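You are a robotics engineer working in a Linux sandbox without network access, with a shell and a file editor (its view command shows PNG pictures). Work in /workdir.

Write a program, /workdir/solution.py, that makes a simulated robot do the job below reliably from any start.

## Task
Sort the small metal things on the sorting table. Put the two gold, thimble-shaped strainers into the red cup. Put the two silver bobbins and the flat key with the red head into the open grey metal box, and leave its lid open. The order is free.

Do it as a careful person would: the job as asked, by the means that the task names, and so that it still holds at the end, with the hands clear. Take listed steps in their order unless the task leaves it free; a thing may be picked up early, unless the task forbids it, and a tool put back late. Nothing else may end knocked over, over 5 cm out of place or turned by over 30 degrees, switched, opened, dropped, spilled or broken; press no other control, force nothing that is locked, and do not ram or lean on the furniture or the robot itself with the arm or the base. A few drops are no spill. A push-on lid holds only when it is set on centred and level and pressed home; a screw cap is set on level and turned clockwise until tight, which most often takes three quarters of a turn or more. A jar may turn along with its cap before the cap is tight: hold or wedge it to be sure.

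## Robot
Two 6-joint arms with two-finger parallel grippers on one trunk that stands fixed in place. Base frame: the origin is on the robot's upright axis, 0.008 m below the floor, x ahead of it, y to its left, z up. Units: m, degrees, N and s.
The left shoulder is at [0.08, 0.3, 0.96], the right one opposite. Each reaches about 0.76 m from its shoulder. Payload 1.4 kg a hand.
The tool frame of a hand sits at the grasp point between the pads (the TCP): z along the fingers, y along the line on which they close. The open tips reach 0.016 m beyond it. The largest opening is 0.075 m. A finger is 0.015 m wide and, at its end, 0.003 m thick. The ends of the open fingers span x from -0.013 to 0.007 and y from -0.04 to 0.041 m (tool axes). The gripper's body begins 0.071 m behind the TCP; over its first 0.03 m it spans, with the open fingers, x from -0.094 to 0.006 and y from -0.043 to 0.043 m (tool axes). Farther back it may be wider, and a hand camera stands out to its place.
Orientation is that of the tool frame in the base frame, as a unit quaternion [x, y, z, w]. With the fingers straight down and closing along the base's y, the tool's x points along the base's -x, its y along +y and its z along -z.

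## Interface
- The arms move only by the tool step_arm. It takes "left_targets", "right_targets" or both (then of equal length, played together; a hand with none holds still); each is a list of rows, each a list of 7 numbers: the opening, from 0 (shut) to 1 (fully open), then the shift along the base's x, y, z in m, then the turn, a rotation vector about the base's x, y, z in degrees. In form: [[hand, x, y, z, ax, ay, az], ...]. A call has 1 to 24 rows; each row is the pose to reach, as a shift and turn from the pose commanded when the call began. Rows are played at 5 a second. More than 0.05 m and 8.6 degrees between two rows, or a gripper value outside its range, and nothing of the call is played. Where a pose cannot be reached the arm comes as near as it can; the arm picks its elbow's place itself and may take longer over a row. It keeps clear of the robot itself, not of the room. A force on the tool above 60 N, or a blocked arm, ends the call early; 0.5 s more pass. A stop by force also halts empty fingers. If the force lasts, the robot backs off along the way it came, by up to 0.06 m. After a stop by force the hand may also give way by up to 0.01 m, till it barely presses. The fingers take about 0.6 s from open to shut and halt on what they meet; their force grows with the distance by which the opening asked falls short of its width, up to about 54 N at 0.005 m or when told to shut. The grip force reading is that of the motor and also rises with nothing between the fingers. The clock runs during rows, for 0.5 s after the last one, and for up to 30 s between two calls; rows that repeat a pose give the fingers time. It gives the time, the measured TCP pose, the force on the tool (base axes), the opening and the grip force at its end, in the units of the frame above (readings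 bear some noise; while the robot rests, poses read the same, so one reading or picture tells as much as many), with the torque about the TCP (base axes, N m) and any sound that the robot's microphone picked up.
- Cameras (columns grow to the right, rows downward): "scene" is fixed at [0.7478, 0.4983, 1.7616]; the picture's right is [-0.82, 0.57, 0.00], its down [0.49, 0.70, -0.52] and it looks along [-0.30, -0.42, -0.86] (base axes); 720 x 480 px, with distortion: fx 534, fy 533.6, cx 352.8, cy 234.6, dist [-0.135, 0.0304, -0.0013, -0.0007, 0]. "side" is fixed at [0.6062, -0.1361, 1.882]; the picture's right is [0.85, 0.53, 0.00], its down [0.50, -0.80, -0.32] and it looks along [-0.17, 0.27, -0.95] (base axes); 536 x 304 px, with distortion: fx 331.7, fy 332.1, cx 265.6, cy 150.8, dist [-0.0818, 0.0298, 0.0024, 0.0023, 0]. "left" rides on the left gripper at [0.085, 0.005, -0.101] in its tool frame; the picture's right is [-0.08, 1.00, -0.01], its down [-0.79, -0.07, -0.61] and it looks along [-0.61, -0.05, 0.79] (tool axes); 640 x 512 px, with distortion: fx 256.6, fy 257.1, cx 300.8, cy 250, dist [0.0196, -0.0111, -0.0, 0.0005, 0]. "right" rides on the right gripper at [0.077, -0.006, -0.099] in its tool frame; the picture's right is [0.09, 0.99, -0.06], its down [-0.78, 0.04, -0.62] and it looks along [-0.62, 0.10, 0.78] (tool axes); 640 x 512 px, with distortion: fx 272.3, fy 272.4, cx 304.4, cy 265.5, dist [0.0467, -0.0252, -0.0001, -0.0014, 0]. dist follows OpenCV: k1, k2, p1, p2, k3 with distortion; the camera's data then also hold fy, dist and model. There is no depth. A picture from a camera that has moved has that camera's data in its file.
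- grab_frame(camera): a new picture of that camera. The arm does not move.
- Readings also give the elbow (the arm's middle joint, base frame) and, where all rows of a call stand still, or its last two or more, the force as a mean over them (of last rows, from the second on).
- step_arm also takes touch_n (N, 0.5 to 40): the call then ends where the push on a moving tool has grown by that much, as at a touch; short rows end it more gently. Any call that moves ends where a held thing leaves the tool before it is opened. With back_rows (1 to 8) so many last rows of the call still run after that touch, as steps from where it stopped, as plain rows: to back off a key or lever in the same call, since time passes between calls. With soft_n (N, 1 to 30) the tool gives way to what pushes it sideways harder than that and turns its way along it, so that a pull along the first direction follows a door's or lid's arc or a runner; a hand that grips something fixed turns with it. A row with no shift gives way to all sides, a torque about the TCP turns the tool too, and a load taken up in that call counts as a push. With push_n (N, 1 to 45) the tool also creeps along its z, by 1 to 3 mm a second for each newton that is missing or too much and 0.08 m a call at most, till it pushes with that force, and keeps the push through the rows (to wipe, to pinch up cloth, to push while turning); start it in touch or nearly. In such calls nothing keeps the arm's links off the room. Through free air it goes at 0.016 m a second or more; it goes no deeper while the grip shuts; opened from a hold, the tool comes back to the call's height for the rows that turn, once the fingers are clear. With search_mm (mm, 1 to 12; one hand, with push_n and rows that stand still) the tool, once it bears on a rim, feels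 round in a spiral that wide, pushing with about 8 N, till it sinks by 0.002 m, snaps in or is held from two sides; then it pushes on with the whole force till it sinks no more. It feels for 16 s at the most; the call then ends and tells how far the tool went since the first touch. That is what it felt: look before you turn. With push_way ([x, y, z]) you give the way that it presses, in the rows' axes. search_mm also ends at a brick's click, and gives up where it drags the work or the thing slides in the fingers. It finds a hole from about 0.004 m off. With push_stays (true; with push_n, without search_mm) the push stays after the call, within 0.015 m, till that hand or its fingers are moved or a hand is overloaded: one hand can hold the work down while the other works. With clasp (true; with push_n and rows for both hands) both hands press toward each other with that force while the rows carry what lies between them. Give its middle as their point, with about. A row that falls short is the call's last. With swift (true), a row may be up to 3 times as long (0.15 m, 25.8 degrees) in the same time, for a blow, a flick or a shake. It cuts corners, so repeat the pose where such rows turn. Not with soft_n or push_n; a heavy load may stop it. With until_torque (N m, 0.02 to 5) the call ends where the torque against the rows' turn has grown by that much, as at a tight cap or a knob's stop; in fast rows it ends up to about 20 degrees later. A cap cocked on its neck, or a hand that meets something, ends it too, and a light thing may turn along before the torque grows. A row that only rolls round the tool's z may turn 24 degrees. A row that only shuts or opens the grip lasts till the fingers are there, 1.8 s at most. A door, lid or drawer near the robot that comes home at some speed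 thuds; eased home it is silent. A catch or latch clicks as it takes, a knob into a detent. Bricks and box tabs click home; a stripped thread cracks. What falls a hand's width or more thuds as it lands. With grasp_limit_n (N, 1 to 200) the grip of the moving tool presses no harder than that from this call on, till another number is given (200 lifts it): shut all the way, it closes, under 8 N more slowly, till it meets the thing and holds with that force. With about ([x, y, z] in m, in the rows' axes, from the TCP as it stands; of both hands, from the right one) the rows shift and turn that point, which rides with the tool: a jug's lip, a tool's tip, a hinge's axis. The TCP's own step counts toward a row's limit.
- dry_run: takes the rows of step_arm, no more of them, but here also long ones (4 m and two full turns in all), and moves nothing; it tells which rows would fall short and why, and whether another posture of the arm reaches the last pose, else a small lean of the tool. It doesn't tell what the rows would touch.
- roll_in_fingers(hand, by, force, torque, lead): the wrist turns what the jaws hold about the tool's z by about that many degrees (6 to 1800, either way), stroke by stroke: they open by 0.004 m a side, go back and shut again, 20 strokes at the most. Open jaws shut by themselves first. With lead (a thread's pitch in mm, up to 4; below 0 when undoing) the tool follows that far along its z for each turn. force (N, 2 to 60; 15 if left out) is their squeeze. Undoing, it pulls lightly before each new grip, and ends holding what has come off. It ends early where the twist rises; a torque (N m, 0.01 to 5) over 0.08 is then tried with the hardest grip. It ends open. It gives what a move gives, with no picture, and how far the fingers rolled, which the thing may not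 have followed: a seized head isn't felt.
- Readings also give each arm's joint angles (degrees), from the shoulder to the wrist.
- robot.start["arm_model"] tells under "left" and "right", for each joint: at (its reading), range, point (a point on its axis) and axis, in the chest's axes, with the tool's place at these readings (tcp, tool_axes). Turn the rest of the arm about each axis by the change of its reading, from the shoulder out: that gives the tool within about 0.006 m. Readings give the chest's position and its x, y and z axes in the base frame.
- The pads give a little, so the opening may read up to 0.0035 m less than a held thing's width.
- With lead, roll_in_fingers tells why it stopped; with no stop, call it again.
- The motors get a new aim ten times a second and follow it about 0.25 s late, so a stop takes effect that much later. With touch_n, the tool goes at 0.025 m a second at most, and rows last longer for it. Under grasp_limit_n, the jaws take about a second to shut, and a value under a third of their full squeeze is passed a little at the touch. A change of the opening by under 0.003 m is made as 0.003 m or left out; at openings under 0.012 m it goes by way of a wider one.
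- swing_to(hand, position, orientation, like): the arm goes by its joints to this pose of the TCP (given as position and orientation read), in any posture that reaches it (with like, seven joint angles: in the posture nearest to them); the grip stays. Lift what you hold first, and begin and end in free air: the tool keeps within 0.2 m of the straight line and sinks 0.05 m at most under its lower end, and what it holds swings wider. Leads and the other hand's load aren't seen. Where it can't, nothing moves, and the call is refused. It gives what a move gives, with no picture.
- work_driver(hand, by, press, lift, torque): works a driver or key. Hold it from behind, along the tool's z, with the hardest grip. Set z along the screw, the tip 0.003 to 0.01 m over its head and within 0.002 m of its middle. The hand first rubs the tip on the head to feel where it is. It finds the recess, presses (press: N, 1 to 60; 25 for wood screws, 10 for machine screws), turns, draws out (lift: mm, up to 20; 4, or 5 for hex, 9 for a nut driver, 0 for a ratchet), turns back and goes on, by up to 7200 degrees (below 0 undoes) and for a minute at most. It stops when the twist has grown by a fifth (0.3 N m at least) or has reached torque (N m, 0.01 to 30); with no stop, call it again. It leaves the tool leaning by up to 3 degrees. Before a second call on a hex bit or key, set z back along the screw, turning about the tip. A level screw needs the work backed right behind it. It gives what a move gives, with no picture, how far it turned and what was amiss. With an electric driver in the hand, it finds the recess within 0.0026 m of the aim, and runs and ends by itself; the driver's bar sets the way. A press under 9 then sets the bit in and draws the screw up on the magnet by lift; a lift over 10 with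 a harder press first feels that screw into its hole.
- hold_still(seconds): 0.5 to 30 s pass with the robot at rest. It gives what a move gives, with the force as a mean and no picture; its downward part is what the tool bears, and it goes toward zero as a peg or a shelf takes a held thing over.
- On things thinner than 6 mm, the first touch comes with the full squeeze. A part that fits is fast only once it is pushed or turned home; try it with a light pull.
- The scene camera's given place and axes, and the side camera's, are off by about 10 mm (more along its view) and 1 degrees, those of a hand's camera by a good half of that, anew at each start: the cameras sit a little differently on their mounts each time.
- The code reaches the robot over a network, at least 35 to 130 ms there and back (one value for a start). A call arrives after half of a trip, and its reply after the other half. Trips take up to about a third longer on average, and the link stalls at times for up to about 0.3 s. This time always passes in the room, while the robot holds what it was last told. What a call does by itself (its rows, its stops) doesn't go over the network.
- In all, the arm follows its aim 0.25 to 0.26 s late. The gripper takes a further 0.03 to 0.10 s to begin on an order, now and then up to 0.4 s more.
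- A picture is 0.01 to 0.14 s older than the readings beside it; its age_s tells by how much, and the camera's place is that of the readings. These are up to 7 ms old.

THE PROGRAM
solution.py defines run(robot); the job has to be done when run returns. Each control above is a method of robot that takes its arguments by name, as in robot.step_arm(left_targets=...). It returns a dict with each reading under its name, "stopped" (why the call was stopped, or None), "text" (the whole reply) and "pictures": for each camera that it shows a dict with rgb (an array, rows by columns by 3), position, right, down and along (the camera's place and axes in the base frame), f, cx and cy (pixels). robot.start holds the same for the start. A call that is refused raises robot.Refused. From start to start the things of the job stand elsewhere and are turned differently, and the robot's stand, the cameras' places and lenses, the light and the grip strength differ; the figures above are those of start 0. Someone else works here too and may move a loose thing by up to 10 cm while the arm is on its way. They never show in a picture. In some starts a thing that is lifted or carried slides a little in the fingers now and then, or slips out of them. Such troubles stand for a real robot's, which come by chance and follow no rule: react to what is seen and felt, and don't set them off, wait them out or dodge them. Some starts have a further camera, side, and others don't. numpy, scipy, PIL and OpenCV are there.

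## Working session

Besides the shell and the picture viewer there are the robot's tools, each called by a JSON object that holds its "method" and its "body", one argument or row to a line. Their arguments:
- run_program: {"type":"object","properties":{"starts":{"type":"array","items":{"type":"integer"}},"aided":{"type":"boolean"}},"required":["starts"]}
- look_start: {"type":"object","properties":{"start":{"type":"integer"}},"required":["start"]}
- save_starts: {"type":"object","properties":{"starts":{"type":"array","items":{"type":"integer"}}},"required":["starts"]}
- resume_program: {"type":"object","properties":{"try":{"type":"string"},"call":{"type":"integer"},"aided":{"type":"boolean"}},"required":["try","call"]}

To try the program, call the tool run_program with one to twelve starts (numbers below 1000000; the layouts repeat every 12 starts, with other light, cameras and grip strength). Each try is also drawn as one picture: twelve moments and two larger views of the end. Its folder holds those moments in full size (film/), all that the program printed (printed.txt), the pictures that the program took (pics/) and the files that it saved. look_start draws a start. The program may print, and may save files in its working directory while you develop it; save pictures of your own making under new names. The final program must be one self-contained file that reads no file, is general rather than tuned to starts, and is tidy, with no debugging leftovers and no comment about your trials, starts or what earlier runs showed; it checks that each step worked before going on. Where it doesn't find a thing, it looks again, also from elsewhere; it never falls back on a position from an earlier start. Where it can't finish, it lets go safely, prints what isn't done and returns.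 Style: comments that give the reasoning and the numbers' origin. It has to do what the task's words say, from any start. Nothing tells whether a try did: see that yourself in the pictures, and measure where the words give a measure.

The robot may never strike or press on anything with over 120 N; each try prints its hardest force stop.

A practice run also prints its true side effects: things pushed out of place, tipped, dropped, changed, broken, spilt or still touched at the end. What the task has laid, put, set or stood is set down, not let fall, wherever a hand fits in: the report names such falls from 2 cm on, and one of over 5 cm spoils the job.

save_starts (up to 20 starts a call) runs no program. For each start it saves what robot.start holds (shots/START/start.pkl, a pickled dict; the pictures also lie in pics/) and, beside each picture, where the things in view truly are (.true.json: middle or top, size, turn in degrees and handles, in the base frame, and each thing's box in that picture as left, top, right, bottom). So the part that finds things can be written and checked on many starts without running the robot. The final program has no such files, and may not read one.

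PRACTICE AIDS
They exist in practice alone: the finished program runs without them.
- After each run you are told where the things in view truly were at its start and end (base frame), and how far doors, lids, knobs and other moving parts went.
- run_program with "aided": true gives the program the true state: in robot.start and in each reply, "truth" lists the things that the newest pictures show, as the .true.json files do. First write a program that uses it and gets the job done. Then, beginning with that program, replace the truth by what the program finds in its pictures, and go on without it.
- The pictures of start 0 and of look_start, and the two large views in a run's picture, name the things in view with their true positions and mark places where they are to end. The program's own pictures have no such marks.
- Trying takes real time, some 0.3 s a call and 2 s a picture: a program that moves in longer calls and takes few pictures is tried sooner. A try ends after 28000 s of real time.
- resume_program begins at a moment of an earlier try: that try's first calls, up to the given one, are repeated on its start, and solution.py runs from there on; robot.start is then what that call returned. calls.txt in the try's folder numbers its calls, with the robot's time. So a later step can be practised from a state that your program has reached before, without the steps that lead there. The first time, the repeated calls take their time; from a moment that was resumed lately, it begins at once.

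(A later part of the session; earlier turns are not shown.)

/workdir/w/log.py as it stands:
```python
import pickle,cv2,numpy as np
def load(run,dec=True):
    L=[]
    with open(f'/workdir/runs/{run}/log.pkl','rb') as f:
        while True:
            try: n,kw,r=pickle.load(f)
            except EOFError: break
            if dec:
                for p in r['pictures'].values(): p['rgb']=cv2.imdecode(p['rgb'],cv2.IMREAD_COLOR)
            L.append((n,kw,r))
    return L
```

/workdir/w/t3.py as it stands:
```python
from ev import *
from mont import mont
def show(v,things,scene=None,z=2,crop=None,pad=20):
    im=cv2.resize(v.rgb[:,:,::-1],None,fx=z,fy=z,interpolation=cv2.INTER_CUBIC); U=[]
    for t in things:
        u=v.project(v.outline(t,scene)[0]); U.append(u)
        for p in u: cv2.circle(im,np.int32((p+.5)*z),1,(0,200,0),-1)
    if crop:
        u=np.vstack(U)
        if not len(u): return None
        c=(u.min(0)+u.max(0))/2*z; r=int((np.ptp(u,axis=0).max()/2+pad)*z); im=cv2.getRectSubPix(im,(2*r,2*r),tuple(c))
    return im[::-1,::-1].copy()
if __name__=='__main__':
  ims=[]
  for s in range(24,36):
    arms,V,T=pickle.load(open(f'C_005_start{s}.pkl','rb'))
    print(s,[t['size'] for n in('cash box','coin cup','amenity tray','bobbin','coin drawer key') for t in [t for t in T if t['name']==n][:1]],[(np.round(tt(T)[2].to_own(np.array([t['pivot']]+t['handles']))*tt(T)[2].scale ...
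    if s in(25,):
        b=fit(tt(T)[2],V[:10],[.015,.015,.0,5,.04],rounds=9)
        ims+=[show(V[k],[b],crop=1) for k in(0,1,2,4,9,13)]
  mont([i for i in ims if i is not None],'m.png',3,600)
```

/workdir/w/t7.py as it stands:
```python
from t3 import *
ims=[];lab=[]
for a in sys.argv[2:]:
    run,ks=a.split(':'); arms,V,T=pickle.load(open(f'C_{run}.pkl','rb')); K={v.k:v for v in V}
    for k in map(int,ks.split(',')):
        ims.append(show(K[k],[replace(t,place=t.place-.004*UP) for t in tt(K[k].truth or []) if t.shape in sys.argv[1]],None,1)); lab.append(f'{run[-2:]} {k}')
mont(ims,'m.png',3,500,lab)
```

{"method": "run_program", "body": {
  "starts": [36,37,38,39,40,41,42,43,44,45,46,47],
  "aided": true
}}

```text
start 36: the program ran to its end; ended at 346 s after 191 calls; force stops 0; side effects: none; picture: runs/009_start36/film.png
truly, at the start (base frame, m): inlet strainer middle [0.537, -0.001, 0.892], turned -53.0 degrees; coin cup middle [0.675, 0.017, 0.893], turned 60.0 degrees; inlet strainer middle [0.489, -0.16, 0.888], turned -150.0 degrees; bobbin middle [0.511, 0.119, 0.878], turned -85.0 degrees; cash box middle [0.561, 0.344, 0.894], turned -88.0 degrees; bobbin middle [0.449, 0.374, 0.874], turned 17.0 degrees; coin drawer key middle [0.423, 0.219, 0.871], turned -168.0 degrees; amenity tray middle [0.522, 0.06, 0.875], turned -81.0 degrees; cash box lid middle [0.69, 0.349, 1.001], turned to 105.0 degrees (shut 0.0, open 105.0); ticket printer print key middle [0.746, 0.341, 0.916], slid to -0.0 (shut 0.0, open 0.003); table napkin middle [0.465, 0.712, 0.886], its own corners [[0.482, 0.802, 0.868], [0.547, 0.669, 0.905], [0.467, 0.58, 0.87], [0.42, 0.737, 0.868]], 35% lying open; ticket printer middle [0.793, 0.343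, 0.923], turned -88.0 degrees
truly, at the end (base frame, m): inlet strainer middle [0.687, 0.021, 0.892], turned -38.0 degrees; coin cup middle [0.669, 0.018, 0.893], turned 58.0 degrees; inlet strainer middle [0.655, 0.011, 0.892], turned -142.0 degrees; bobbin middle [0.586, 0.279, 0.878], turned -51.0 degrees; cash box middle [0.561, 0.344, 0.894], turned -88.0 degrees; bobbin middle [0.541, 0.307, 0.878], turned 21.0 degrees; coin drawer key middle [0.525, 0.38, 0.875], turned -175.0 degrees; table napkin middle [0.465, 0.712, 0.886], its own corners [[0.482, 0.802, 0.868], [0.547, 0.669, 0.905], [0.467, 0.58, 0.87], [0.42, 0.737, 0.868]], 35% lying open; cash box lid middle [0.69, 0.349, 1.001], turned to 105.0 degrees (shut 0.0, open 105.0); amenity tray middle [0.528, 0.065, 0.875], turned -81.0 degrees
truly, parts that move: cash box lid turns from 0 (shut) to 105 (open) degrees: 105 at the start, 105 to 105 on the way, 105 at the end; ticket printer print key slides from 0 (shut) to 3 (open) mm: -0 at the start, -0 to -0 on the way, -0 at the end; ticket printer lid turns from 0 (shut) to 100 (open) degrees: -0 at the start, -0 to -0 on the way, -0 at the end; laundry scale tare button slides from 0 (shut) to 2 (open) mm: -0 at the start, -0 to -0 on the way, -0 at the end
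Looking again, as the bobbin is no longer where it was.

start 37: the program ran to its end; ended at 280 s after 165 calls; force stops 0; side effects: none; picture: runs/009_start37/film.png
truly, at the start (base frame, m): inlet strainer middle [0.441, -0.082, 0.88], turned -14.0 degrees; coin cup middle [0.628, -0.021, 0.881], turned 83.0 degrees; inlet strainer middle [0.576, -0.198, 0.876], turned 70.0 degrees; bobbin middle [0.479, 0.022, 0.866], turned 168.0 degrees; cash box middle [0.576, 0.232, 0.88], turned -95.0 degrees; bobbin middle [0.44, 0.375, 0.862], turned -34.0 degrees; coin drawer key middle [0.424, 0.153, 0.859], turned 26.0 degrees; amenity tray middle [0.481, -0.046, 0.863], turned -108.0 degrees; cash box lid middle [0.697, 0.221, 0.981], turned to 105.0 degrees (shut 0.0, open 105.0); table napkin middle [0.521, 0.615, 0.874], its own corners [[0.549, 0.702, 0.856], [0.596, 0.562, 0.893], [0.505, 0.485, 0.858], [0.479, 0.646, 0.856]], 35% lying open; ticket printer print key middle [0.751, 0.211, 0.904], slid to -0.0 (shut 0.0, open 0.003); laundry scale tare button middle [0.761, -0.131, 0.92], slid to -0.0 (shut 0.0, open 0.002); ticket printer middle [0.798, 0.207, 0.911], turned -95.0 degrees; wool scarf middle [0.693, 0.633, 0.893], its own corners [[0.703, 0.439, 0.882], [0.805, 0.376, 0.879], [0.635, 0.793, 0.895], [0.577, 0.874, 0.857]], 20% lying open
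truly, at the end (base frame, m): inlet strainer middle [0.632, -0.036, 0.88], turned -33.0 degrees; coin cup middle [0.623, -0.02, 0.881], turned 79.0 degrees; inlet strainer middle [0.62, -0.002, 0.88], turned 99.0 degrees; bobbin middle [0.542, 0.302, 0.866], turned -115.0 degrees; cash box middle [0.576, 0.232, 0.88], turned -95.0 degrees; bobbin middle [0.595, 0.262, 0.866], turned -53.0 degrees; coin drawer key middle [0.566, 0.204, 0.862], turned -7.0 degrees; table napkin middle [0.521, 0.615, 0.874], its own corners [[0.549, 0.702, 0.856], [0.596, 0.562, 0.893], [0.505, 0.485, 0.858], [0.479, 0.646, 0.856]], 35% lying open; amenity tray middle [0.481, -0.046, 0.863], turned -108.0 degrees
truly, parts that move: cash box lid turns from 0 (shut) to 105 (open) degrees: 105 at the start, 105 to 105 on the way, 105 at the end; ticket printer print key slides from 0 (shut) to 3 (open) mm: -0 at the start, -0 to -0 on the way, -0 at the end; laundry scale tare button slides from 0 (shut) to 2 (open) mm: -0 at the start, -0 to -0 on the way, -0 at the end; ticket printer lid turns from 0 (shut) to 100 (open) degrees: -0 at the start, -0 to -0 on the way, -0 at the end

start 38: the program ran to its end; ended at 352 s after 205 calls; force stops 0; side effects: none; picture: runs/009_start38/film.png
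truly, at the start (base frame, m): inlet strainer middle [0.486, -0.031, 0.89], turned 70.0 degrees; coin cup middle [0.656, -0.001, 0.891], turned -126.0 degrees; inlet strainer middle [0.496, -0.15, 0.886], turned -145.0 degrees; bobbin middle [0.482, 0.033, 0.876], turned 29.0 degrees; cash box middle [0.568, 0.253, 0.892], turned -90.0 degrees; bobbin middle [0.441, 0.261, 0.872], turned 70.0 degrees; coin drawer key middle [0.442, 0.171, 0.869], turned -118.0 degrees; amenity tray middle [0.493, -0.01, 0.873], turned -85.0 degrees; cash box lid middle [0.698, 0.254, 1.0], turned to 105.0 degrees (shut 0.0, open 105.0); table napkin middle [0.485, 0.624, 0.884], its own corners [[0.505, 0.713, 0.866], [0.565, 0.578, 0.903], [0.482, 0.492, 0.868], [0.441, 0.651, 0.866]], 35% lying open; ticket printer print key middle [0.753, 0.244, 0.914], slid to -0.0 (shut 0.0, open 0.003); ticket printer middle [0.8, 0.244, 0.921], turned -90.0 degrees; laundry scale tare button middle [0.795, -0.137, 0.93], slid to -0.0 (shut 0.0, open 0.002); wool scarf middle [0.655, 0.658, 0.903], its own corners [[0.683, 0.466, 0.892], [0.791, 0.413, 0.89], [0.582, 0.811, 0.905], [0.517, 0.887, 0.867]], 20% lying open
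truly, at the end (base frame, m): inlet strainer middle [0.638, -0.012, 0.89], turned 72.0 degrees; coin cup middle [0.652, 0.0, 0.891], turned -128.0 degrees; inlet strainer middle [0.658, 0.017, 0.89], turned -109.0 degrees; bobbin middle [0.528, 0.182, 0.876], turned 57.0 degrees; cash box middle [0.568, 0.253, 0.892], turned -90.0 degrees; bobbin middle [0.565, 0.216, 0.876], turned 62.0 degrees; coin drawer key middle [0.554, 0.291, 0.873], turned 175.0 degrees; table napkin middle [0.485, 0.624, 0.884], its own corners [[0.505, 0.713, 0.866], [0.565, 0.578, 0.903], [0.482, 0.492, 0.868], [0.441, 0.651, 0.866]], 35% lying open; cash box lid middle [0.698, 0.254, 1.0], turned to 105.0 degrees (shut 0.0, open 105.0)
truly, parts that move: cash box lid turns from 0 (shut) to 105 (open) degrees: 105 at the start, 105 to 105 on the way, 105 at the end; ticket printer print key slides from 0 (shut) to 3 (open) mm: -0 at the start, -0 to -0 on the way, -0 at the end; laundry scale tare button slides from 0 (shut) to 2 (open) mm: -0 at the start, -0 to -0 on the way, -0 at the end; ticket printer lid turns from 0 (shut) to 100 (open) degrees: -0 at the start, -0 to -0 on the way, -0 at the end
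Looking again, as the strainer is no longer where it was.

start 39: the program ran to its end; ended at 296 s after 172 calls; force stops 0; side effects: none; picture: runs/009_start39/film.png
truly, at the start (base frame, m): inlet strainer middle [0.494, -0.063, 0.888], turned -114.0 degrees; coin cup middle [0.681, -0.1, 0.889], turned 79.0 degrees; inlet strainer middle [0.509, -0.249, 0.884], turned -50.0 degrees; bobbin middle [0.508, 0.016, 0.874], turned 59.0 degrees; cash box middle [0.61, 0.217, 0.892], turned -94.0 degrees; bobbin middle [0.494, 0.33, 0.87], turned -139.0 degrees; coin drawer key middle [0.469, 0.234, 0.867], turned 91.0 degrees; amenity tray middle [0.52, -0.033, 0.871], turned -105.0 degrees; table napkin middle [0.556, 0.593, 0.882], its own corners [[0.583, 0.681, 0.864], [0.632, 0.541, 0.901], [0.543, 0.462, 0.866], [0.514, 0.623, 0.864]], 35% lying open; cash box lid middle [0.749, 0.207, 1.008], turned to 105.0 degrees (shut 0.0, open 105.0); laundry scale tare button middle [0.814, -0.213, 0.928], slid to -0.0 (shut 0.0, open 0.002)
truly, at the end (base frame, m): inlet strainer middle [0.67, -0.085, 0.888], turned -92.0 degrees; coin cup middle [0.682, -0.101, 0.889], turned 79.0 degrees; inlet strainer middle [0.693, -0.109, 0.888], turned -94.0 degrees; bobbin middle [0.569, 0.294, 0.875], turned 83.0 degrees; cash box middle [0.61, 0.217, 0.892], turned -94.0 degrees; bobbin middle [0.611, 0.252, 0.875], turned -152.0 degrees; coin drawer key middle [0.565, 0.171, 0.871], turned 171.0 degrees; table napkin middle [0.556, 0.593, 0.882], its own corners [[0.583, 0.681, 0.864], [0.632, 0.541, 0.901], [0.543, 0.462, 0.866], [0.514, 0.623, 0.864]], 35% lying open
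truly, parts that move: cash box lid turns from 0 (shut) to 105 (open) degrees: 105 at the start, 105 to 105 on the way, 105 at the end; laundry scale tare button slides from 0 (shut) to 2 (open) mm: -0 at the start, -0 to -0 on the way, -0 at the end; ticket printer lid turns from 0 (shut) to 100 (open) degrees: -0 at the start, -0 to -0 on the way, -0 at the end; ticket printer print key slides from 0 (shut) to 3 (open) mm: -0 at the start, -0 to -0 on the way, -0 at the end

start 40: the program ran to its end; ended at 447 s after 265 calls; force stops 0; side effects: none; picture: runs/009_start40/film.png
truly, at the start (base frame, m): inlet strainer middle [0.541, -0.106, 0.877], turned -156.0 degrees; coin cup middle [0.683, -0.158, 0.878], turned -63.0 degrees; inlet strainer middle [0.453, -0.268, 0.873], turned -9.0 degrees; bobbin middle [0.53, 0.012, 0.863], turned -57.0 degrees; cash box middle [0.605, 0.207, 0.881], turned -93.0 degrees; bobbin middle [0.458, 0.27, 0.859], turned -84.0 degrees; coin drawer key middle [0.474, 0.218, 0.856], turned 14.0 degrees; amenity tray middle [0.536, -0.053, 0.86], turned -80.0 degrees; table napkin middle [0.546, 0.582, 0.871], its own corners [[0.572, 0.67, 0.854], [0.623, 0.531, 0.89], [0.535, 0.451, 0.855], [0.504, 0.611, 0.854]], 35% lying open; cash box lid middle [0.744, 0.198, 0.996], turned to 105.0 degrees (shut 0.0, open 105.0); ticket printer print key middle [0.789, 0.186, 0.901], slid to -0.0 (shut 0.0, open 0.003); laundry scale tare button middle [0.831, -0.231, 0.917], slid to -0.0 (shut 0.0, open 0.002); wool scarf middle [0.718, 0.606, 0.89], its own corners [[0.734, 0.412, 0.879], [0.838, 0.352, 0.877], [0.655, 0.763, 0.893], [0.595, 0.843, 0.854]], 20% lying open
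truly, at the end (base frame, m): inlet strainer middle [0.681, -0.137, 0.877], turned -139.0 degrees; coin cup middle [0.683, -0.156, 0.878], turned -63.0 degrees; inlet strainer middle [0.685, -0.169, 0.881], turned -15.0 degrees; bobbin middle [0.612, 0.136, 0.864], turned -24.0 degrees; cash box middle [0.605, 0.207, 0.881], turned -93.0 degrees; bobbin middle [0.604, 0.246, 0.864], turned -86.0 degrees; coin drawer key middle [0.591, 0.173, 0.86], turned -10.0 degrees; table napkin middle [0.546, 0.582, 0.871], its own corners [[0.572, 0.67, 0.854], [0.623, 0.531, 0.89], [0.535, 0.451, 0.855], [0.504, 0.611, 0.854]], 35% lying open
truly, parts that move: cash box lid turns from 0 (shut) to 105 (open) degrees: 105 at the start, 105 to 105 on the way, 105 at the end; ticket printer print key slides from 0 (shut) to 3 (open) mm: -0 at the start, -0 to -0 on the way, -0 at the end; laundry scale tare button slides from 0 (shut) to 2 (open) mm: -0 at the start, -0 to -0 on the way, -0 at the end; ticket printer lid turns from 0 (shut) to 100 (open) degrees: -0 at the start, -0 to -0 on the way, -0 at the end
Looking again, as the box is no longer where it was.
Looking again, as the bobbin is no longer where it was.

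start 41: the program ran to its end; ended at 286 s after 165 calls; force stops 0; side effects: none; picture: runs/009_start41/film.png
truly, at the start (base frame, m): inlet strainer middle [0.509, -0.062, 0.892], turned -82.0 degrees; coin cup middle [0.641, -0.098, 0.893], turned -80.0 degrees; inlet strainer middle [0.485, -0.304, 0.888], turned -18.0 degrees; bobbin middle [0.511, -0.003, 0.879], turned 177.0 degrees; cash box middle [0.566, 0.2, 0.893], turned -86.0 degrees; bobbin middle [0.398, 0.259, 0.875], turned -135.0 degrees; coin drawer key middle [0.428, 0.09, 0.871], turned -115.0 degrees; amenity tray middle [0.516, -0.063, 0.875], turned -94.0 degrees; table napkin middle [0.444, 0.564, 0.886], its own corners [[0.457, 0.655, 0.869], [0.527, 0.524, 0.905], [0.45, 0.433, 0.87], [0.398, 0.588, 0.869]], 35% lying open; cash box lid middle [0.686, 0.209, 0.992], turned to 105.0 degrees (shut 0.0, open 105.0); laundry scale tare button middle [0.796, -0.188, 0.932], slid to -0.0 (shut 0.0, open 0.002); wool scarf middle [0.611, 0.611, 0.905], its own corners [[0.653, 0.421, 0.894], [0.764, 0.376, 0.892], [0.526, 0.758, 0.908], [0.456, 0.829, 0.87]], 20% lying open
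truly, at the end (base frame, m): inlet strainer middle [0.646, -0.111, 0.892], turned -119.0 degrees; coin cup middle [0.641, -0.098, 0.893], turned -81.0 degrees; inlet strainer middle [0.643, -0.076, 0.896], turned 47.0 degrees; bobbin middle [0.576, 0.266, 0.878], turned -160.0 degrees; cash box middle [0.566, 0.2, 0.893], turned -86.0 degrees; bobbin middle [0.542, 0.231, 0.878], turned -141.0 degrees; coin drawer key middle [0.576, 0.16, 0.875], turned -11.0 degrees; table napkin middle [0.444, 0.564, 0.886], its own corners [[0.457, 0.655, 0.869], [0.527, 0.524, 0.905], [0.45, 0.433, 0.87], [0.398, 0.588, 0.869]], 35% lying open; wool scarf middle [0.611, 0.611, 0.905], its own corners [[0.653, 0.421, 0.894], [0.764, 0.376, 0.892], [0.526, 0.758, 0.908], [0.456, 0.829, 0.87]], 20% lying open; amenity tray middle [0.516, -0.063, 0.875], turned -94.0 degrees
truly, parts that move: cash box lid turns from 0 (shut) to 105 (open) degrees: 105 at the start, 105 to 105 on the way, 105 at the end; laundry scale tare button slides from 0 (shut) to 2 (open) mm: -0 at the start, -0 to -0 on the way, -0 at the end; ticket printer lid turns from 0 (shut) to 100 (open) degrees: -0 at the start, -0 to -0 on the way, -0 at the end; ticket printer print key slides from 0 (shut) to 3 (open) mm: -0 at the start, -0 to -0 on the way, -0 at the end

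start 42: the program ran to its end; ended at 329 s after 183 calls; force stops 0; side effects: none; picture: runs/009_start42/film.png
truly, at the start (base frame, m): inlet strainer middle [0.487, -0.031, 0.883], turned -88.0 degrees; coin cup middle [0.716, -0.117, 0.884], turned 22.0 degrees; inlet strainer middle [0.453, -0.243, 0.879], turned 42.0 degrees; bobbin middle [0.526, 0.003, 0.869], turned -127.0 degrees; cash box middle [0.605, 0.246, 0.885], turned -95.0 degrees; bobbin middle [0.457, 0.228, 0.865], turned 113.0 degrees; coin drawer key middle [0.468, 0.135, 0.862], turned 54.0 degrees; amenity tray middle [0.508, -0.035, 0.866], turned -102.0 degrees; cash box lid middle [0.733, 0.234, 0.992], turned to 105.0 degrees (shut 0.0, open 105.0); table napkin middle [0.559, 0.624, 0.877], its own corners [[0.588, 0.71, 0.859], [0.634, 0.57, 0.896], [0.544, 0.493, 0.861], [0.518, 0.654, 0.859]], 35% lying open; ticket printer print key middle [0.788, 0.219, 0.907], slid to -0.0 (shut 0.0, open 0.003); laundry scale tare button middle [0.818, -0.183, 0.923], slid to -0.0 (shut 0.0, open 0.002)
truly, at the end (base frame, m): inlet strainer middle [0.722, -0.13, 0.883], turned -128.0 degrees; coin cup middle [0.711, -0.115, 0.884], turned 25.0 degrees; inlet strainer middle [0.712, -0.097, 0.883], turned 2.0 degrees; bobbin middle [0.562, 0.176, 0.869], turned -113.0 degrees; cash box middle [0.605, 0.246, 0.885], turned -95.0 degrees; bobbin middle [0.6, 0.211, 0.869], turned 118.0 degrees; coin drawer key middle [0.604, 0.281, 0.866], turned -7.0 degrees; table napkin middle [0.559, 0.624, 0.877], its own corners [[0.588, 0.71, 0.859], [0.634, 0.57, 0.896], [0.544, 0.493, 0.861], [0.518, 0.654, 0.859]], 35% lying open
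truly, parts that move: cash box lid turns from 0 (shut) to 105 (open) degrees: 105 at the start, 105 to 105 on the way, 105 at the end; ticket printer print key slides from 0 (shut) to 3 (open) mm: -0 at the start, -0 to -0 on the way, -0 at the end; laundry scale tare button slides from 0 (shut) to 2 (open) mm: -0 at the start, -0 to -0 on the way, -0 at the end; ticket printer lid turns from 0 (shut) to 100 (open) degrees: -0 at the start, -0 to -0 on the way, -0 at the end
Looking again, as something near it has been moved.

start 43: the program ran to its end; ended at 489 s after 256 calls; force stops 0; side effects: none; picture: runs/009_start43/film.png
truly, at the start (base frame, m): inlet strainer middle [0.519, 0.06, 0.893], turned -145.0 degrees; coin cup middle [0.677, 0.113, 0.894], turned 109.0 degrees; inlet strainer middle [0.522, -0.134, 0.889], turned -106.0 degrees; bobbin middle [0.493, 0.146, 0.879], turned 14.0 degrees; cash box middle [0.543, 0.353, 0.896], turned -88.0 degrees; bobbin middle [0.396, 0.483, 0.875], turned 118.0 degrees; coin drawer key middle [0.406, 0.241, 0.872], turned 152.0 degrees; amenity tray middle [0.501, 0.088, 0.876], turned -98.0 degrees; cash box lid middle [0.675, 0.358, 1.005], turned to 105.0 degrees (shut 0.0, open 105.0); table napkin middle [0.446, 0.721, 0.887], its own corners [[0.463, 0.81, 0.869], [0.528, 0.677, 0.906], [0.448, 0.589, 0.871], [0.401, 0.745, 0.869]], 35% lying open
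truly, at the end (base frame, m): inlet strainer middle [0.683, 0.139, 0.893], turned -120.0 degrees; coin cup middle [0.678, 0.127, 0.894], turned 107.0 degrees; inlet strainer middle [0.672, 0.108, 0.897], turned -77.0 degrees; bobbin middle [0.565, 0.281, 0.879], turned 41.0 degrees; cash box middle [0.543, 0.353, 0.896], turned -88.0 degrees; bobbin middle [0.538, 0.39, 0.879], turned 96.0 degrees; coin drawer key middle [0.508, 0.311, 0.876], turned -174.0 degrees; table napkin middle [0.446, 0.721, 0.887], its own corners [[0.463, 0.81, 0.869], [0.528, 0.677, 0.906], [0.448, 0.589, 0.871], [0.401, 0.745, 0.869]], 35% lying open; cash box lid middle [0.675, 0.358, 1.005], turned to 105.0 degrees (shut 0.0, open 105.0); amenity tray middle [0.502, 0.094, 0.876], turned -98.0 degrees
truly, parts that move: cash box lid turns from 0 (shut) to 105 (open) degrees: 105 at the start, 105 to 105 on the way, 105 at the end; ticket printer lid turns from 0 (shut) to 100 (open) degrees: -0 at the start, -0 to -0 on the way, -0 at the end; laundry scale tare button slides from 0 (shut) to 2 (open) mm: -0 at the start, -0 to -0 on the way, -0 at the end; ticket printer print key slides from 0 (shut) to 3 (open) mm: -0 at the start, -0 to -0 on the way, -0 at the end
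Looking again, as the strainer is no longer where it was.

start 44: the program ran to its end; ended at 294 s after 167 calls; force stops 0; side effects: none; picture: runs/009_start44/film.png
truly, at the start (base frame, m): inlet strainer middle [0.493, -0.035, 0.885], turned -141.0 degrees; coin cup middle [0.683, 0.017, 0.886], turned -22.0 degrees; inlet strainer middle [0.425, -0.198, 0.881], turned -143.0 degrees; bobbin middle [0.456, 0.071, 0.871], turned 43.0 degrees; cash box middle [0.564, 0.278, 0.889], turned -91.0 degrees; bobbin middle [0.45, 0.403, 0.867], turned 101.0 degrees; coin drawer key middle [0.423, 0.231, 0.864], turned -120.0 degrees; amenity tray middle [0.48, 0.023, 0.868], turned -89.0 degrees; cash box lid middle [0.704, 0.277, 1.005], turned to 105.0 degrees (shut 0.0, open 105.0); ticket printer print key middle [0.751, 0.276, 0.909], slid to -0.0 (shut 0.0, open 0.003); table napkin middle [0.489, 0.66, 0.879], its own corners [[0.511, 0.749, 0.861], [0.568, 0.613, 0.898], [0.484, 0.529, 0.863], [0.446, 0.687, 0.861]], 35% lying open; ticket printer middle [0.799, 0.276, 0.916], turned -91.0 degrees; laundry scale tare button middle [0.785, -0.092, 0.925], slid to -0.0 (shut 0.0, open 0.002)
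truly, at the end (base frame, m): inlet strainer middle [0.696, 0.029, 0.885], turned -128.0 degrees; coin cup middle [0.681, 0.017, 0.886], turned -22.0 degrees; inlet strainer middle [0.671, 0.01, 0.885], turned -128.0 degrees; bobbin middle [0.521, 0.351, 0.872], turned 72.0 degrees; cash box middle [0.564, 0.278, 0.889], turned -91.0 degrees; bobbin middle [0.562, 0.313, 0.872], turned 103.0 degrees; coin drawer key middle [0.53, 0.241, 0.868], turned 178.0 degrees; table napkin middle [0.489, 0.66, 0.879], its own corners [[0.511, 0.749, 0.861], [0.568, 0.613, 0.898], [0.484, 0.529, 0.863], [0.446, 0.687, 0.861]], 35% lying open; cash box lid middle [0.704, 0.277, 1.005], turned to 105.0 degrees (shut 0.0, open 105.0)
truly, parts that move: cash box lid turns from 0 (shut) to 105 (open) degrees: 105 at the start, 105 to 105 on the way, 105 at the end; ticket printer print key slides from 0 (shut) to 3 (open) mm: -0 at the start, -0 to -0 on the way, -0 at the end; laundry scale tare button slides from 0 (shut) to 2 (open) mm: -0 at the start, -0 to -0 on the way, -0 at the end; ticket printer lid turns from 0 (shut) to 100 (open) degrees: -0 at the start, -0 to -0 on the way, -0 at the end

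start 45: the program ran to its end; ended at 340 s after 200 calls; force stops 0; side effects: none; picture: runs/009_start45/film.png
truly, at the start (base frame, m): inlet strainer middle [0.552, -0.074, 0.875], turned 48.0 degrees; coin cup middle [0.647, -0.168, 0.876], turned 158.0 degrees; inlet strainer middle [0.429, -0.205, 0.871], turned -108.0 degrees; bobbin middle [0.544, -0.02, 0.862], turned -121.0 degrees; cash box middle [0.62, 0.193, 0.877], turned -97.0 degrees; bobbin middle [0.503, 0.26, 0.858], turned 20.0 degrees; coin drawer key middle [0.457, 0.184, 0.854], turned 117.0 degrees; amenity tray middle [0.529, -0.042, 0.858], turned -107.0 degrees; table napkin middle [0.575, 0.582, 0.869], its own corners [[0.606, 0.668, 0.852], [0.649, 0.527, 0.888], [0.557, 0.452, 0.853], [0.535, 0.614, 0.852]], 35% lying open; laundry scale tare button middle [0.77, -0.223, 0.915], slid to -0.0 (shut 0.0, open 0.002); cash box lid middle [0.746, 0.179, 0.982], turned to 105.0 degrees (shut 0.0, open 105.0)
truly, at the end (base frame, m): inlet strainer middle [0.657, -0.181, 0.879], turned -8.0 degrees; coin cup middle [0.646, -0.167, 0.876], turned 157.0 degrees; inlet strainer middle [0.634, -0.155, 0.875], turned -97.0 degrees; bobbin middle [0.644, 0.259, 0.861], turned -98.0 degrees; cash box middle [0.62, 0.193, 0.877], turned -97.0 degrees; bobbin middle [0.613, 0.158, 0.861], turned 12.0 degrees; coin drawer key middle [0.585, 0.228, 0.858], turned 170.0 degrees; table napkin middle [0.575, 0.582, 0.869], its own corners [[0.606, 0.668, 0.852], [0.649, 0.527, 0.888], [0.557, 0.452, 0.853], [0.535, 0.614, 0.852]], 35% lying open
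truly, parts that move: laundry scale tare button slides from 0 (shut) to 2 (open) mm: -0 at the start, -0 to -0 on the way, -0 at the end; cash box lid turns from 0 (shut) to 105 (open) degrees: 105 at the start, 105 to 105 on the way, 105 at the end; ticket printer lid turns from 0 (shut) to 100 (open) degrees: -0 at the start, -0 to -0 on the way, -0 at the end; ticket printer print key slides from 0 (shut) to 3 (open) mm: -0 at the start, -0 to -0 on the way, -0 at the end

start 46: the program ran to its end; ended at 382 s after 204 calls; force stops 0; side effects: none; picture: runs/009_start46/film.png
truly, at the start (base frame, m): inlet strainer middle [0.545, -0.082, 0.893], turned 47.0 degrees; coin cup middle [0.705, -0.039, 0.894], turned 161.0 degrees; inlet strainer middle [0.602, -0.285, 0.889], turned -122.0 degrees; bobbin middle [0.54, 0.03, 0.879], turned -128.0 degrees; cash box middle [0.637, 0.203, 0.893], turned -96.0 degrees; bobbin middle [0.497, 0.24, 0.875], turned -158.0 degrees; coin drawer key middle [0.483, 0.13, 0.872], turned -109.0 degrees; table napkin middle [0.588, 0.587, 0.887], its own corners [[0.619, 0.674, 0.869], [0.663, 0.533, 0.906], [0.571, 0.457, 0.871], [0.548, 0.618, 0.869]], 35% lying open; amenity tray middle [0.537, -0.041, 0.876], turned -89.0 degrees; cash box lid middle [0.758, 0.19, 0.994], turned to 105.0 degrees (shut 0.0, open 105.0)
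truly, at the end (base frame, m): inlet strainer middle [0.713, -0.02, 0.893], turned 2.0 degrees; coin cup middle [0.709, -0.037, 0.894], turned 159.0 degrees; inlet strainer middle [0.711, -0.056, 0.898], turned -107.0 degrees; bobbin middle [0.642, 0.132, 0.879], turned -68.0 degrees; cash box middle [0.637, 0.203, 0.893], turned -96.0 degrees; bobbin middle [0.612, 0.174, 0.879], turned -159.0 degrees; coin drawer key middle [0.628, 0.231, 0.875], turned -10.0 degrees; table napkin middle [0.588, 0.587, 0.887], its own corners [[0.619, 0.674, 0.869], [0.663, 0.533, 0.906], [0.571, 0.457, 0.871], [0.548, 0.618, 0.869]], 35% lying open
truly, parts that move: cash box lid turns from 0 (shut) to 105 (open) degrees: 105 at the start, 105 to 105 on the way, 105 at the end; laundry scale tare button slides from 0 (shut) to 2 (open) mm: -0 at the start, -0 to -0 on the way, -0 at the end; ticket printer lid turns from 0 (shut) to 100 (open) degrees: -0 at the start, -0 to -0 on the way, -0 at the end; ticket printer print key slides from 0 (shut) to 3 (open) mm: -0 at the start, -0 to -0 on the way, -0 at the end
Looking again, as the box is no longer where it was.

start 47: the program ran to its end; ended at 288 s after 170 calls; force stops 0; side effects: none; picture: runs/009_start47/film.png
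truly, at the start (base frame, m): inlet strainer middle [0.596, -0.082, 0.886], turned 86.0 degrees; coin cup middle [0.749, -0.024, 0.888], turned 96.0 degrees; inlet strainer middle [0.704, -0.213, 0.882], turned 1.0 degrees; bobbin middle [0.594, -0.016, 0.873], turned 157.0 degrees; cash box middle [0.652, 0.21, 0.89], turned -93.0 degrees; bobbin middle [0.514, 0.231, 0.869], turned 68.0 degrees; coin drawer key middle [0.521, 0.167, 0.865], turned -56.0 degrees; amenity tray middle [0.584, -0.065, 0.869], turned -91.0 degrees; table napkin middle [0.589, 0.586, 0.881], its own corners [[0.614, 0.673, 0.863], [0.667, 0.535, 0.899], [0.579, 0.454, 0.864], [0.547, 0.614, 0.863]], 35% lying open; cash box lid middle [0.786, 0.204, 1.001], turned to 105.0 degrees (shut 0.0, open 105.0)
truly, at the end (base frame, m): inlet strainer middle [0.746, -0.042, 0.886], turned 89.0 degrees; coin cup middle [0.748, -0.024, 0.888], turned 97.0 degrees; inlet strainer middle [0.739, -0.008, 0.886], turned 29.0 degrees; bobbin middle [0.676, 0.243, 0.873], turned 180.0 degrees; cash box middle [0.652, 0.21, 0.89], turned -93.0 degrees; bobbin middle [0.63, 0.172, 0.873], turned 78.0 degrees; coin drawer key middle [0.626, 0.278, 0.87], turned -10.0 degrees; table napkin middle [0.589, 0.586, 0.881], its own corners [[0.614, 0.673, 0.863], [0.667, 0.535, 0.899], [0.579, 0.454, 0.864], [0.547, 0.614, 0.863]], 35% lying open
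truly, parts that move: cash box lid turns from 0 (shut) to 105 (open) degrees: 105 at the start, 105 to 105 on the way, 105 at the end; ticket printer print key slides from 0 (shut) to 3 (open) mm: -0 at the start, -0 to -0 on the way, -0 at the end; laundry scale tare button slides from 0 (shut) to 2 (open) mm: -0 at the start, -0 to -0 on the way, -0 at the end; ticket printer lid turns from 0 (shut) to 100 (open) degrees: -0 at the start, -0 to -0 on the way, -0 at the end
```

```bash
cd /workdir/w && export OMP_NUM_THREADS=1 OPENBLAS_NUM_THREADS=1; cp -r ../src /tmp/src_009; python3 rep.py 009 2>&1
```

```text
## 009_start36
53 ALL z-4; 63 g strainer 19 dz-2; 69 fall15; 82 g strainer 20 dz-1; 88 fall11; 91 MOVED cup [0.68, 0.02] by [-6  0  0] yaw -2; 91 MOVED strainer [0.69, 0.02] by [-6  0  0] yaw -1; 101 g bobbin 24 dz-1; 107 fall4; 120 g key 25 dz4; 128 fall2; 136 MOVED bobbin [0.51, 0.12] by [ 16 -75   0] yaw -1; 136 SETBACK the bobbin is no longer where it was; 154 ALL; 163 g bobbin 24 dz1; 166 MOVED tray [0.52, 0.06] by [6 5 0] yaw 0; 170 fall1; 190 ALL; 191 cpu 42
## 009_start37
53 ALL z-3; 62 g strainer 18 dz-1; 68 fall3; 71 MOVED cup [0.63, -0.02] by [-5  1  0] yaw -4; 79 g strainer 20 dz-3; 86 fall5; 101 g key 25 dz2; 107 fall3; 119 g bobbin 24 dz-3; 126 fall-2; 138 g bobbin 24 dz-0; 144 fall3; 164 ALL; 165 cpu 39
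## 009_start38
53 ALL z-4; 55 MOVED strainer [0.49, -0.03] by [ 42 -41   0] yaw -2; 55 SETBACK the strainer is no longer where it was; 72 ALL; 89 ALL; 98 g strainer 19 dz-2; 105 fall5; 118 g bobbin 24 dz-2; 124 fall3; 138 g key 25 dz2; 146 fall4; 159 g bobbin 24 dz3; 165 fall2; 178 g strainer 20 dz-2; 184 fall2; 187 MOVED cup [0.66, -0.0] by [-4  1  0] yaw -2; 204 ALL; 205 cpu 50
## 009_start39
53 ALL z-6; 62 g strainer 20 dz-2; 67 MOVED strainer [0.69, -0.09] by [-10   7 -18] yaw 15; 72 fall10; 84 g strainer 20 dz-2; 91 fall11; 106 g key 25 dz3; 114 fall1; 125 g bobbin 24 dz2; 131 fall2; 143 g bobbin 24 dz2; 151 fall3; 171 ALL; 172 cpu 40
## 009_start40
53 ALL z-6; 62 g strainer 20 dz-1; 68 fall10; 80 g strainer 19 dz1; 86 fall9; 101 g key 25 dz2; 113 SETBACK the box is no longer where it was; 131 ALL; 148 ALL; 159 g key 25 dz2; 169 fall4; 182 g bobbin 24 dz-2; 190 fall3; 195 SETBACK the bobbin is no longer where it was; 212 ALL; 229 ALL; 237 g bobbin 23 dz-2; 244 fall4; 264 ALL; 265 cpu 56
## 009_start41
53 ALL z-5; 62 g strainer 19 dz-2; 68 fall7; 80 g strainer 19 dz-2; 86 fall8; 102 g key 25 dz3; 109 fall3; 121 g bobbin 24 dz-0; 127 fall3; 138 g bobbin 24 dz6; 144 fall4; 164 ALL; 165 cpu 39
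## 009_start42
53 ALL z-3; 58 MOVED bobbin [0.53, 0.0] by [ 12 -61   0] yaw -3; 61 g strainer 18 dz2; 68 fall14; 79 g strainer 18 dz-1; 85 fall18; 88 MOVED cup [0.72, -0.12] by [-5  2  0] yaw 3; 88 MOVED strainer [0.73, -0.13] by [-5  4  0] yaw 4; 98 g bobbin 24 dz-3; 104 fall2; 109 SETBACK something near it has been moved; 127 ALL; 137 g key 25 dz2; 144 fall12; 155 g bobbin 24 dz1; 162 fall2; 182 ALL; 183 cpu 45
## 009_start43
53 ALL z-6; 70 ALL; 87 ALL; 90 MOVED strainer [0.52, -0.13] by [79 42  0] yaw -1; 90 SETBACK the strainer is no longer where it was; 107 ALL; 124 ALL; 132 g strainer 19 dz-1; 138 fall-2; 141 MOVED cup [0.68, 0.11] by [-2  6  0] yaw -2; 151 g strainer 19 dz-4; 159 fall24; 162 MOVED cup [0.68, 0.12] by [3 7 0] yaw 0; 162 MOVED strainer [0.68, 0.13] by [ -9 -23  -2] yaw 43; 173 g key 25 dz5; 182 fall2; 194 g bobbin 24 dz1; 200 fall1; 212 g bobbin 24 dz0; 215 MOVED tray [0.5, 0.09] by [1 6 0] yaw 0; 218 fall2; 238 ALL; 255 ALL; 256 cpu 91
## 009_start44
53 ALL z-4; 62 g strainer 19 dz1; 68 fall15; 80 g strainer 19 dz1; 86 fall19; 89 MOVED strainer [0.69, 0.03] by [4 1 0] yaw -4; 101 g key 25 dz3; 110 fall2; 122 g bobbin 24 dz-2; 128 fall3; 140 g bobbin 24 dz-2; 143 MOVED tray [0.48, 0.02] by [4 6 0] yaw -2; 146 fall2; 166 ALL; 167 cpu 40
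## 009_start45
53 ALL z-6; 70 ALL; 87 ALL; 96 g strainer 19 dz-2; 103 fall-2; 116 g bobbin 24 dz-1; 123 fall0; 136 g key 25 dz5; 143 fall2; 154 g bobbin 24 dz4; 157 MOVED tray [0.53, -0.04] by [4 1 0] yaw 0; 160 fall3; 173 g strainer 19 dz-3; 179 fall8; 199 ALL; 200 cpu 47
## 009_start46
53 ALL z-4; 62 g strainer 18 dz-1; 68 fall15; 71 MOVED cup [0.7, -0.04] by [4 2 0] yaw -2; 81 g strainer 19 dz-2; 89 fall26; 101 g bobbin 24 dz2; 108 fall3; 122 g key 25 dz3; 130 SETBACK the box is no longer where it was; 148 ALL; 160 g key 25 dz3; 166 fall0; 177 g bobbin 24 dz5; 183 fall-2; 203 ALL; 204 cpu 43
## 009_start47
53 ALL z-4; 62 g strainer 19 dz-2; 70 fall21; 84 g strainer 20 dz-4; 91 fall30; 104 g bobbin 24 dz1; 111 fall10; 125 g key 25 dz2; 132 fall3; 143 g bobbin 24 dz-4; 146 MOVED tray [0.58, -0.06] by [6 4 0] yaw -1; 149 fall2; 169 ALL; 170 cpu 42
```

```bash
cd /workdir/runs; for s in 36 37 38 39 40 41 42 43 44 45 46 47; do echo -n "$s box:"; grep "again box" 009_start$s/out.txt | awk '{printf " %s", $NF}'; echo -n " | cup:";  grep "again cup" 009_start$s/out.txt | awk '{printf " %s", $NF}'; echo; done; grep -A9 "^\[53\] all\|^\[131\] all" 009_start40/out.txt | cut -c1-70; grep "^\[10[3-6]\]\|^\[19[3-5]\]" 009_start40/out.txt | grep again; for s in 43 45; do grep -A9 "^\[53\] all" 009_start$s/out.txt | cut -c1-70; done
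```

```text
36 box: 31 30 28 34 33 34 29 29 30 | cup: 53 48 47 55 54 57 55
37 box: 39 39 34 41 34 35 31 | cup: 53 53 54 52 54 54 54
38 box: 35 32 34 32 18 37 28 32 33 35 | cup: 56 51 47 47 53 56 56
39 box: 29 21 22 31 31 27 22 28 | cup: 51 49 50 46 48 55
40 box: 15 30 29 16 18 17 17 29 28 30 23 29 | cup: 49 49 50 49 48 47 48 51 51 49
41 box: 20 24 33 35 32 32 30 | cup: 48 53 53 57 54 57
42 box: 33 32 27 30 33 33 34 26 | cup: 49 49 53 52 52 47
43 box: 23 24 26 25 24 26 20 27 27 27 29 27 24 25 | cup: 51 46 51 50 48 46 47 46 49 51 51
44 box: 24 30 29 30 23 32 28 32 | cup: 47 45 54 55 58
45 box: 28 27 21 23 25 24 22 20 18 27 | cup: 53 55 50 52 50 50 50 54
46 box: 26 32 11 27 26 22 23 19 30 | cup: 50 51 48 48 55 51 50
47 box: 35 33 36 39 38 38 41 34 | cup: 43 50 56 45 50 60
[53] all 0.8472 
     box [0.6043 0.2063 0.8472] -3 1.06 0.35 
     cup [ 0.68   -0.1585  0.8472] 0 0.99 0.51 
     tray [ 0.5338 -0.0548  0.8472] 10 1.00 0.48 
     key [0.4603 0.2145 0.8472] 14 1.00 0.48 
     strainer [ 0.4532 -0.2702  0.8472] 0 1.00 0.45 
     strainer [ 0.5407 -0.1067  0.8512] 0 1.00 0.38 
     bobbin [0.4568 0.27   0.8472] 0 1.00 0.32 
     bobbin [0.5299 0.0108 0.8512] 0 1.00 0.31
[53] == sort strainer [ 0.5407 -0.1067  0.8512]
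--
[131] all 0.8472 
     box [0.6041 0.2076 0.8472] -3 1.06 0.30 
     cup [ 0.6805 -0.155   0.8459] 0 0.99 0.47 
     tray [ 0.5317 -0.0531  0.8472] 10 1.00 0.43 
     key [0.4592 0.2194 0.8472] 13 1.00 0.43 
     strainer [ 0.6827 -0.1327  0.8499] 22 1.00 0.36 
     strainer [ 0.688  -0.168   0.8499] -5 1.00 0.36 
     bobbin [0.5286 0.0113 0.8512] 0 1.00 0.22
[132]   move r [ 0.46 -0.05  1.04] err [-0.5 -1.2 -5. ] tilt 19 [-1.0,
[134]   move r [ 0.47 -0.15  1.06] err [0.5 0.8 1.7] tilt 21 [5.5, 2.4
[106]    again box [0.6043 0.2063 0.8472] [ 7.1 -5.9  0. ] 2 15
[193]    again bobbin [0.6075 0.2438 0.8502] [ 7.8 -3.5  0. ] 0 21
[193]    again box [0.6047 0.2068 0.8472] [ 2.9 -2.2  0. ] 0 17
[195]    again bobbin [0.531  0.0094 0.8512] [3.6 4.  0. ] 0 12
[53] all 0.8629 
     box [0.5454 0.3555 0.8629] 2 1.03 0.29 
     cup [0.6771 0.1136 0.8629] 0 1.01 0.44 
     tray [0.5009 0.0891 0.8629] 172 1.00 0.51 
     key [0.4194 0.2365 0.8629] 152 1.00 0.35 
     strainer [ 0.5216 -0.1359  0.8629] 0 1.00 0.49 
     strainer [0.52   0.0612 0.8669] 0 1.00 0.31 
     bobbin [0.4941 0.1478 0.8669] 0 1.00 0.32 
     bobbin [0.3978 0.4909 0.8629] 0 1.00 0.21
[54]   move r [ 0.48 -0.02  1.04] err [ 2.7  1.4 -1.5] tilt 28 [-3.3, 
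[53] all 0.8447 
     box [0.6211 0.1925 0.8447] -6 0.97 0.32 
     cup [ 0.6476 -0.1675  0.8447] 0 1.01 0.55 
     tray [ 0.5284 -0.0429  0.8447] 164 1.01 0.52 
     key [0.4638 0.1721 0.8447] 117 1.00 0.37 
     strainer [ 0.4291 -0.2053  0.8447] 0 1.00 0.36 
     strainer [ 0.5531 -0.0742  0.8487] 0 1.00 0.29 
     bobbin [0.5027 0.2599 0.8447] 0 1.00 0.36 
     bobbin [ 0.5443 -0.02    0.8487] 0 1.00 0.33
[54]   move r [ 0.48 -0.02  1.04] err [ 1.8 -0.6  3.3] tilt 29 [-6.0, 
```

```bash
cd /workdir/w && export OMP_NUM_THREADS=1 OPENBLAS_NUM_THREADS=1; cat cal2.py; (python3 cal2.py 009_start{36..41} >/dev/null 2>&1 & python3 cal2.py 009_start{42..47} > /dev/null 2>&1; wait); ls C_009*
```

```text
# rebuild views of a real run: first 24 pictures are the survey
import sys,time,pickle
from sol import *
from log import load
for run in sys.argv[1:]:
    L=load(run); arms={h:Arm(h,L[0][2]) for h in SIDE}; V=[]
    for k,(n,kw,r) in enumerate(L):
        if n=='step_arm': last=r
        if n=='grab_frame' and kw['camera'] in SIDE:
            h=kw['camera']; v=View(r['pictures'][h],arms[h],finger_parts(last[h+'_finger_gap'])); v.truth=r.get('truth'); v.k=k; v.survey=len(V)<24; V.append(v)
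    m=calibrate(list(arms.values()),V[:24])
    for v in V[24:]: v.update_pose()
    for v in V:
        for a in('free','lab','hsv'): v.__dict__.pop(a,None)
    pickle.dump((arms,V,L[0][2].get('truth')),open(f'C_{run}.pkl','wb'))
C_009_start36.pkl
C_009_start37.pkl
C_009_start38.pkl
C_009_start39.pkl
C_009_start40.pkl
C_009_start41.pkl
C_009_start42.pkl
C_009_start43.pkl
C_009_start44.pkl
C_009_start45.pkl
C_009_start46.pkl
C_009_start47.pkl
```

```bash
cd /workdir/w && export OMP_NUM_THREADS=1 OPENBLAS_NUM_THREADS=1; grep "again box" ../runs/009_start46/out.txt | head -3; grep again ../runs/009_start40/out.txt | grep -v "tray\|cup" | awk '{$4="";$5="";$6="";print}' | tr '\n' ';' ; python3 t7.py "box bobbin tray cup" 009_start40:106,195 009_start46:125
```

```text
[104]    again box [0.6378 0.2027 0.8645] [3.2 1.  0. ] 0 26
[111]    again box [0.6378 0.2027 0.8645] [ 3.  -1.4  0. ] 0 32
[125]    again box [0.6378 0.2027 0.8645] [7.1 4.1 0. ] -4 11
[55] again strainer    0.8512] [-0.6 -1.2 0. ] 0 41;[55] again strainer    0.8512] [ 0. -0. 0.] 0 41;[55] again bobbin    [ 0.1 -1.4 0. ] 0 26;[58] again strainer    0.8512] [0.4 0.1 0. ] 0 43;[71] again strainer    0.8502] [7.6 7.3 0. ] 0 25;[73] again strainer    0.8472] [ 4.8 -0.3 0. ] 0 48;[73] again strainer    0.8472] [-0. 0. 0.] 0 48;[77] again strainer    0.8472] [-1.1 2.4 0. ] 0 52;[89] again strainer    0.8528] [4.5 3.1 0. ] 0 29;[92] again key    [ 1.3 -0.7 0. ] 0 51;[92] again key    [-0. -0. 0.] 0 51;[92] again bobbin    [ 1.5 -0.4 0. ] 0 29;[95] again key    [1.2 1.8 0. ] 0 50;[106] again box    [ 7.1 -5.9 0. ] 2 15;[131] again box    [-0.2 1.3 0. ] 0 30;[148] again box    [ 0.6 -0.8 0. ] 0 29;[150] again key    [3.2 2.1 0. ] 1 51;[153] again key    [ 0. -0.3 0. ] 0 51;[164] again box    [ 7.9 -8.4 0. ] 2 16;[172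] again key    [ 7. -2. 0.] -1 52;[172] again box    [ 9.8 -9.1 0. ] 0 18;[174] again bobbin    [2.8 0.7 0. ] 0 40;[174] again bobbin    [0. 0. 0.] 0 40;[178] again bobbin    [-0.4 -0.4 0. ] 0 41;[185] again box    [ 3.5 -3.2 0. ] 0 17;[193] again bobbin    [ 7.8 -3.5 0. ] 0 21;[193] again box    [ 2.9 -2.2 0. ] 0 17;[195] again bobbin    [3.6 4. 0. ] 0 12;[212] again box    [-1.1 0.7 0. ] 0 29;[229] again box    [ 1. -0.8 0. ] 0 28;[231] again bobbin    [ 7.1 -1.9 0. ] 0 33;[234] again bobbin    [-1.5 -2. 0. ] 0 37;[240] again box    [ 5.3 -8.7 0. ] 0 30;[247] again bobbin    [ 1.8 -3.5 0. ] 0 22;[247] again box    [ 7.7 -10.6 0. ] 1 23;[264] again box    [-0.9 0.9 0. ] 0 29;
```

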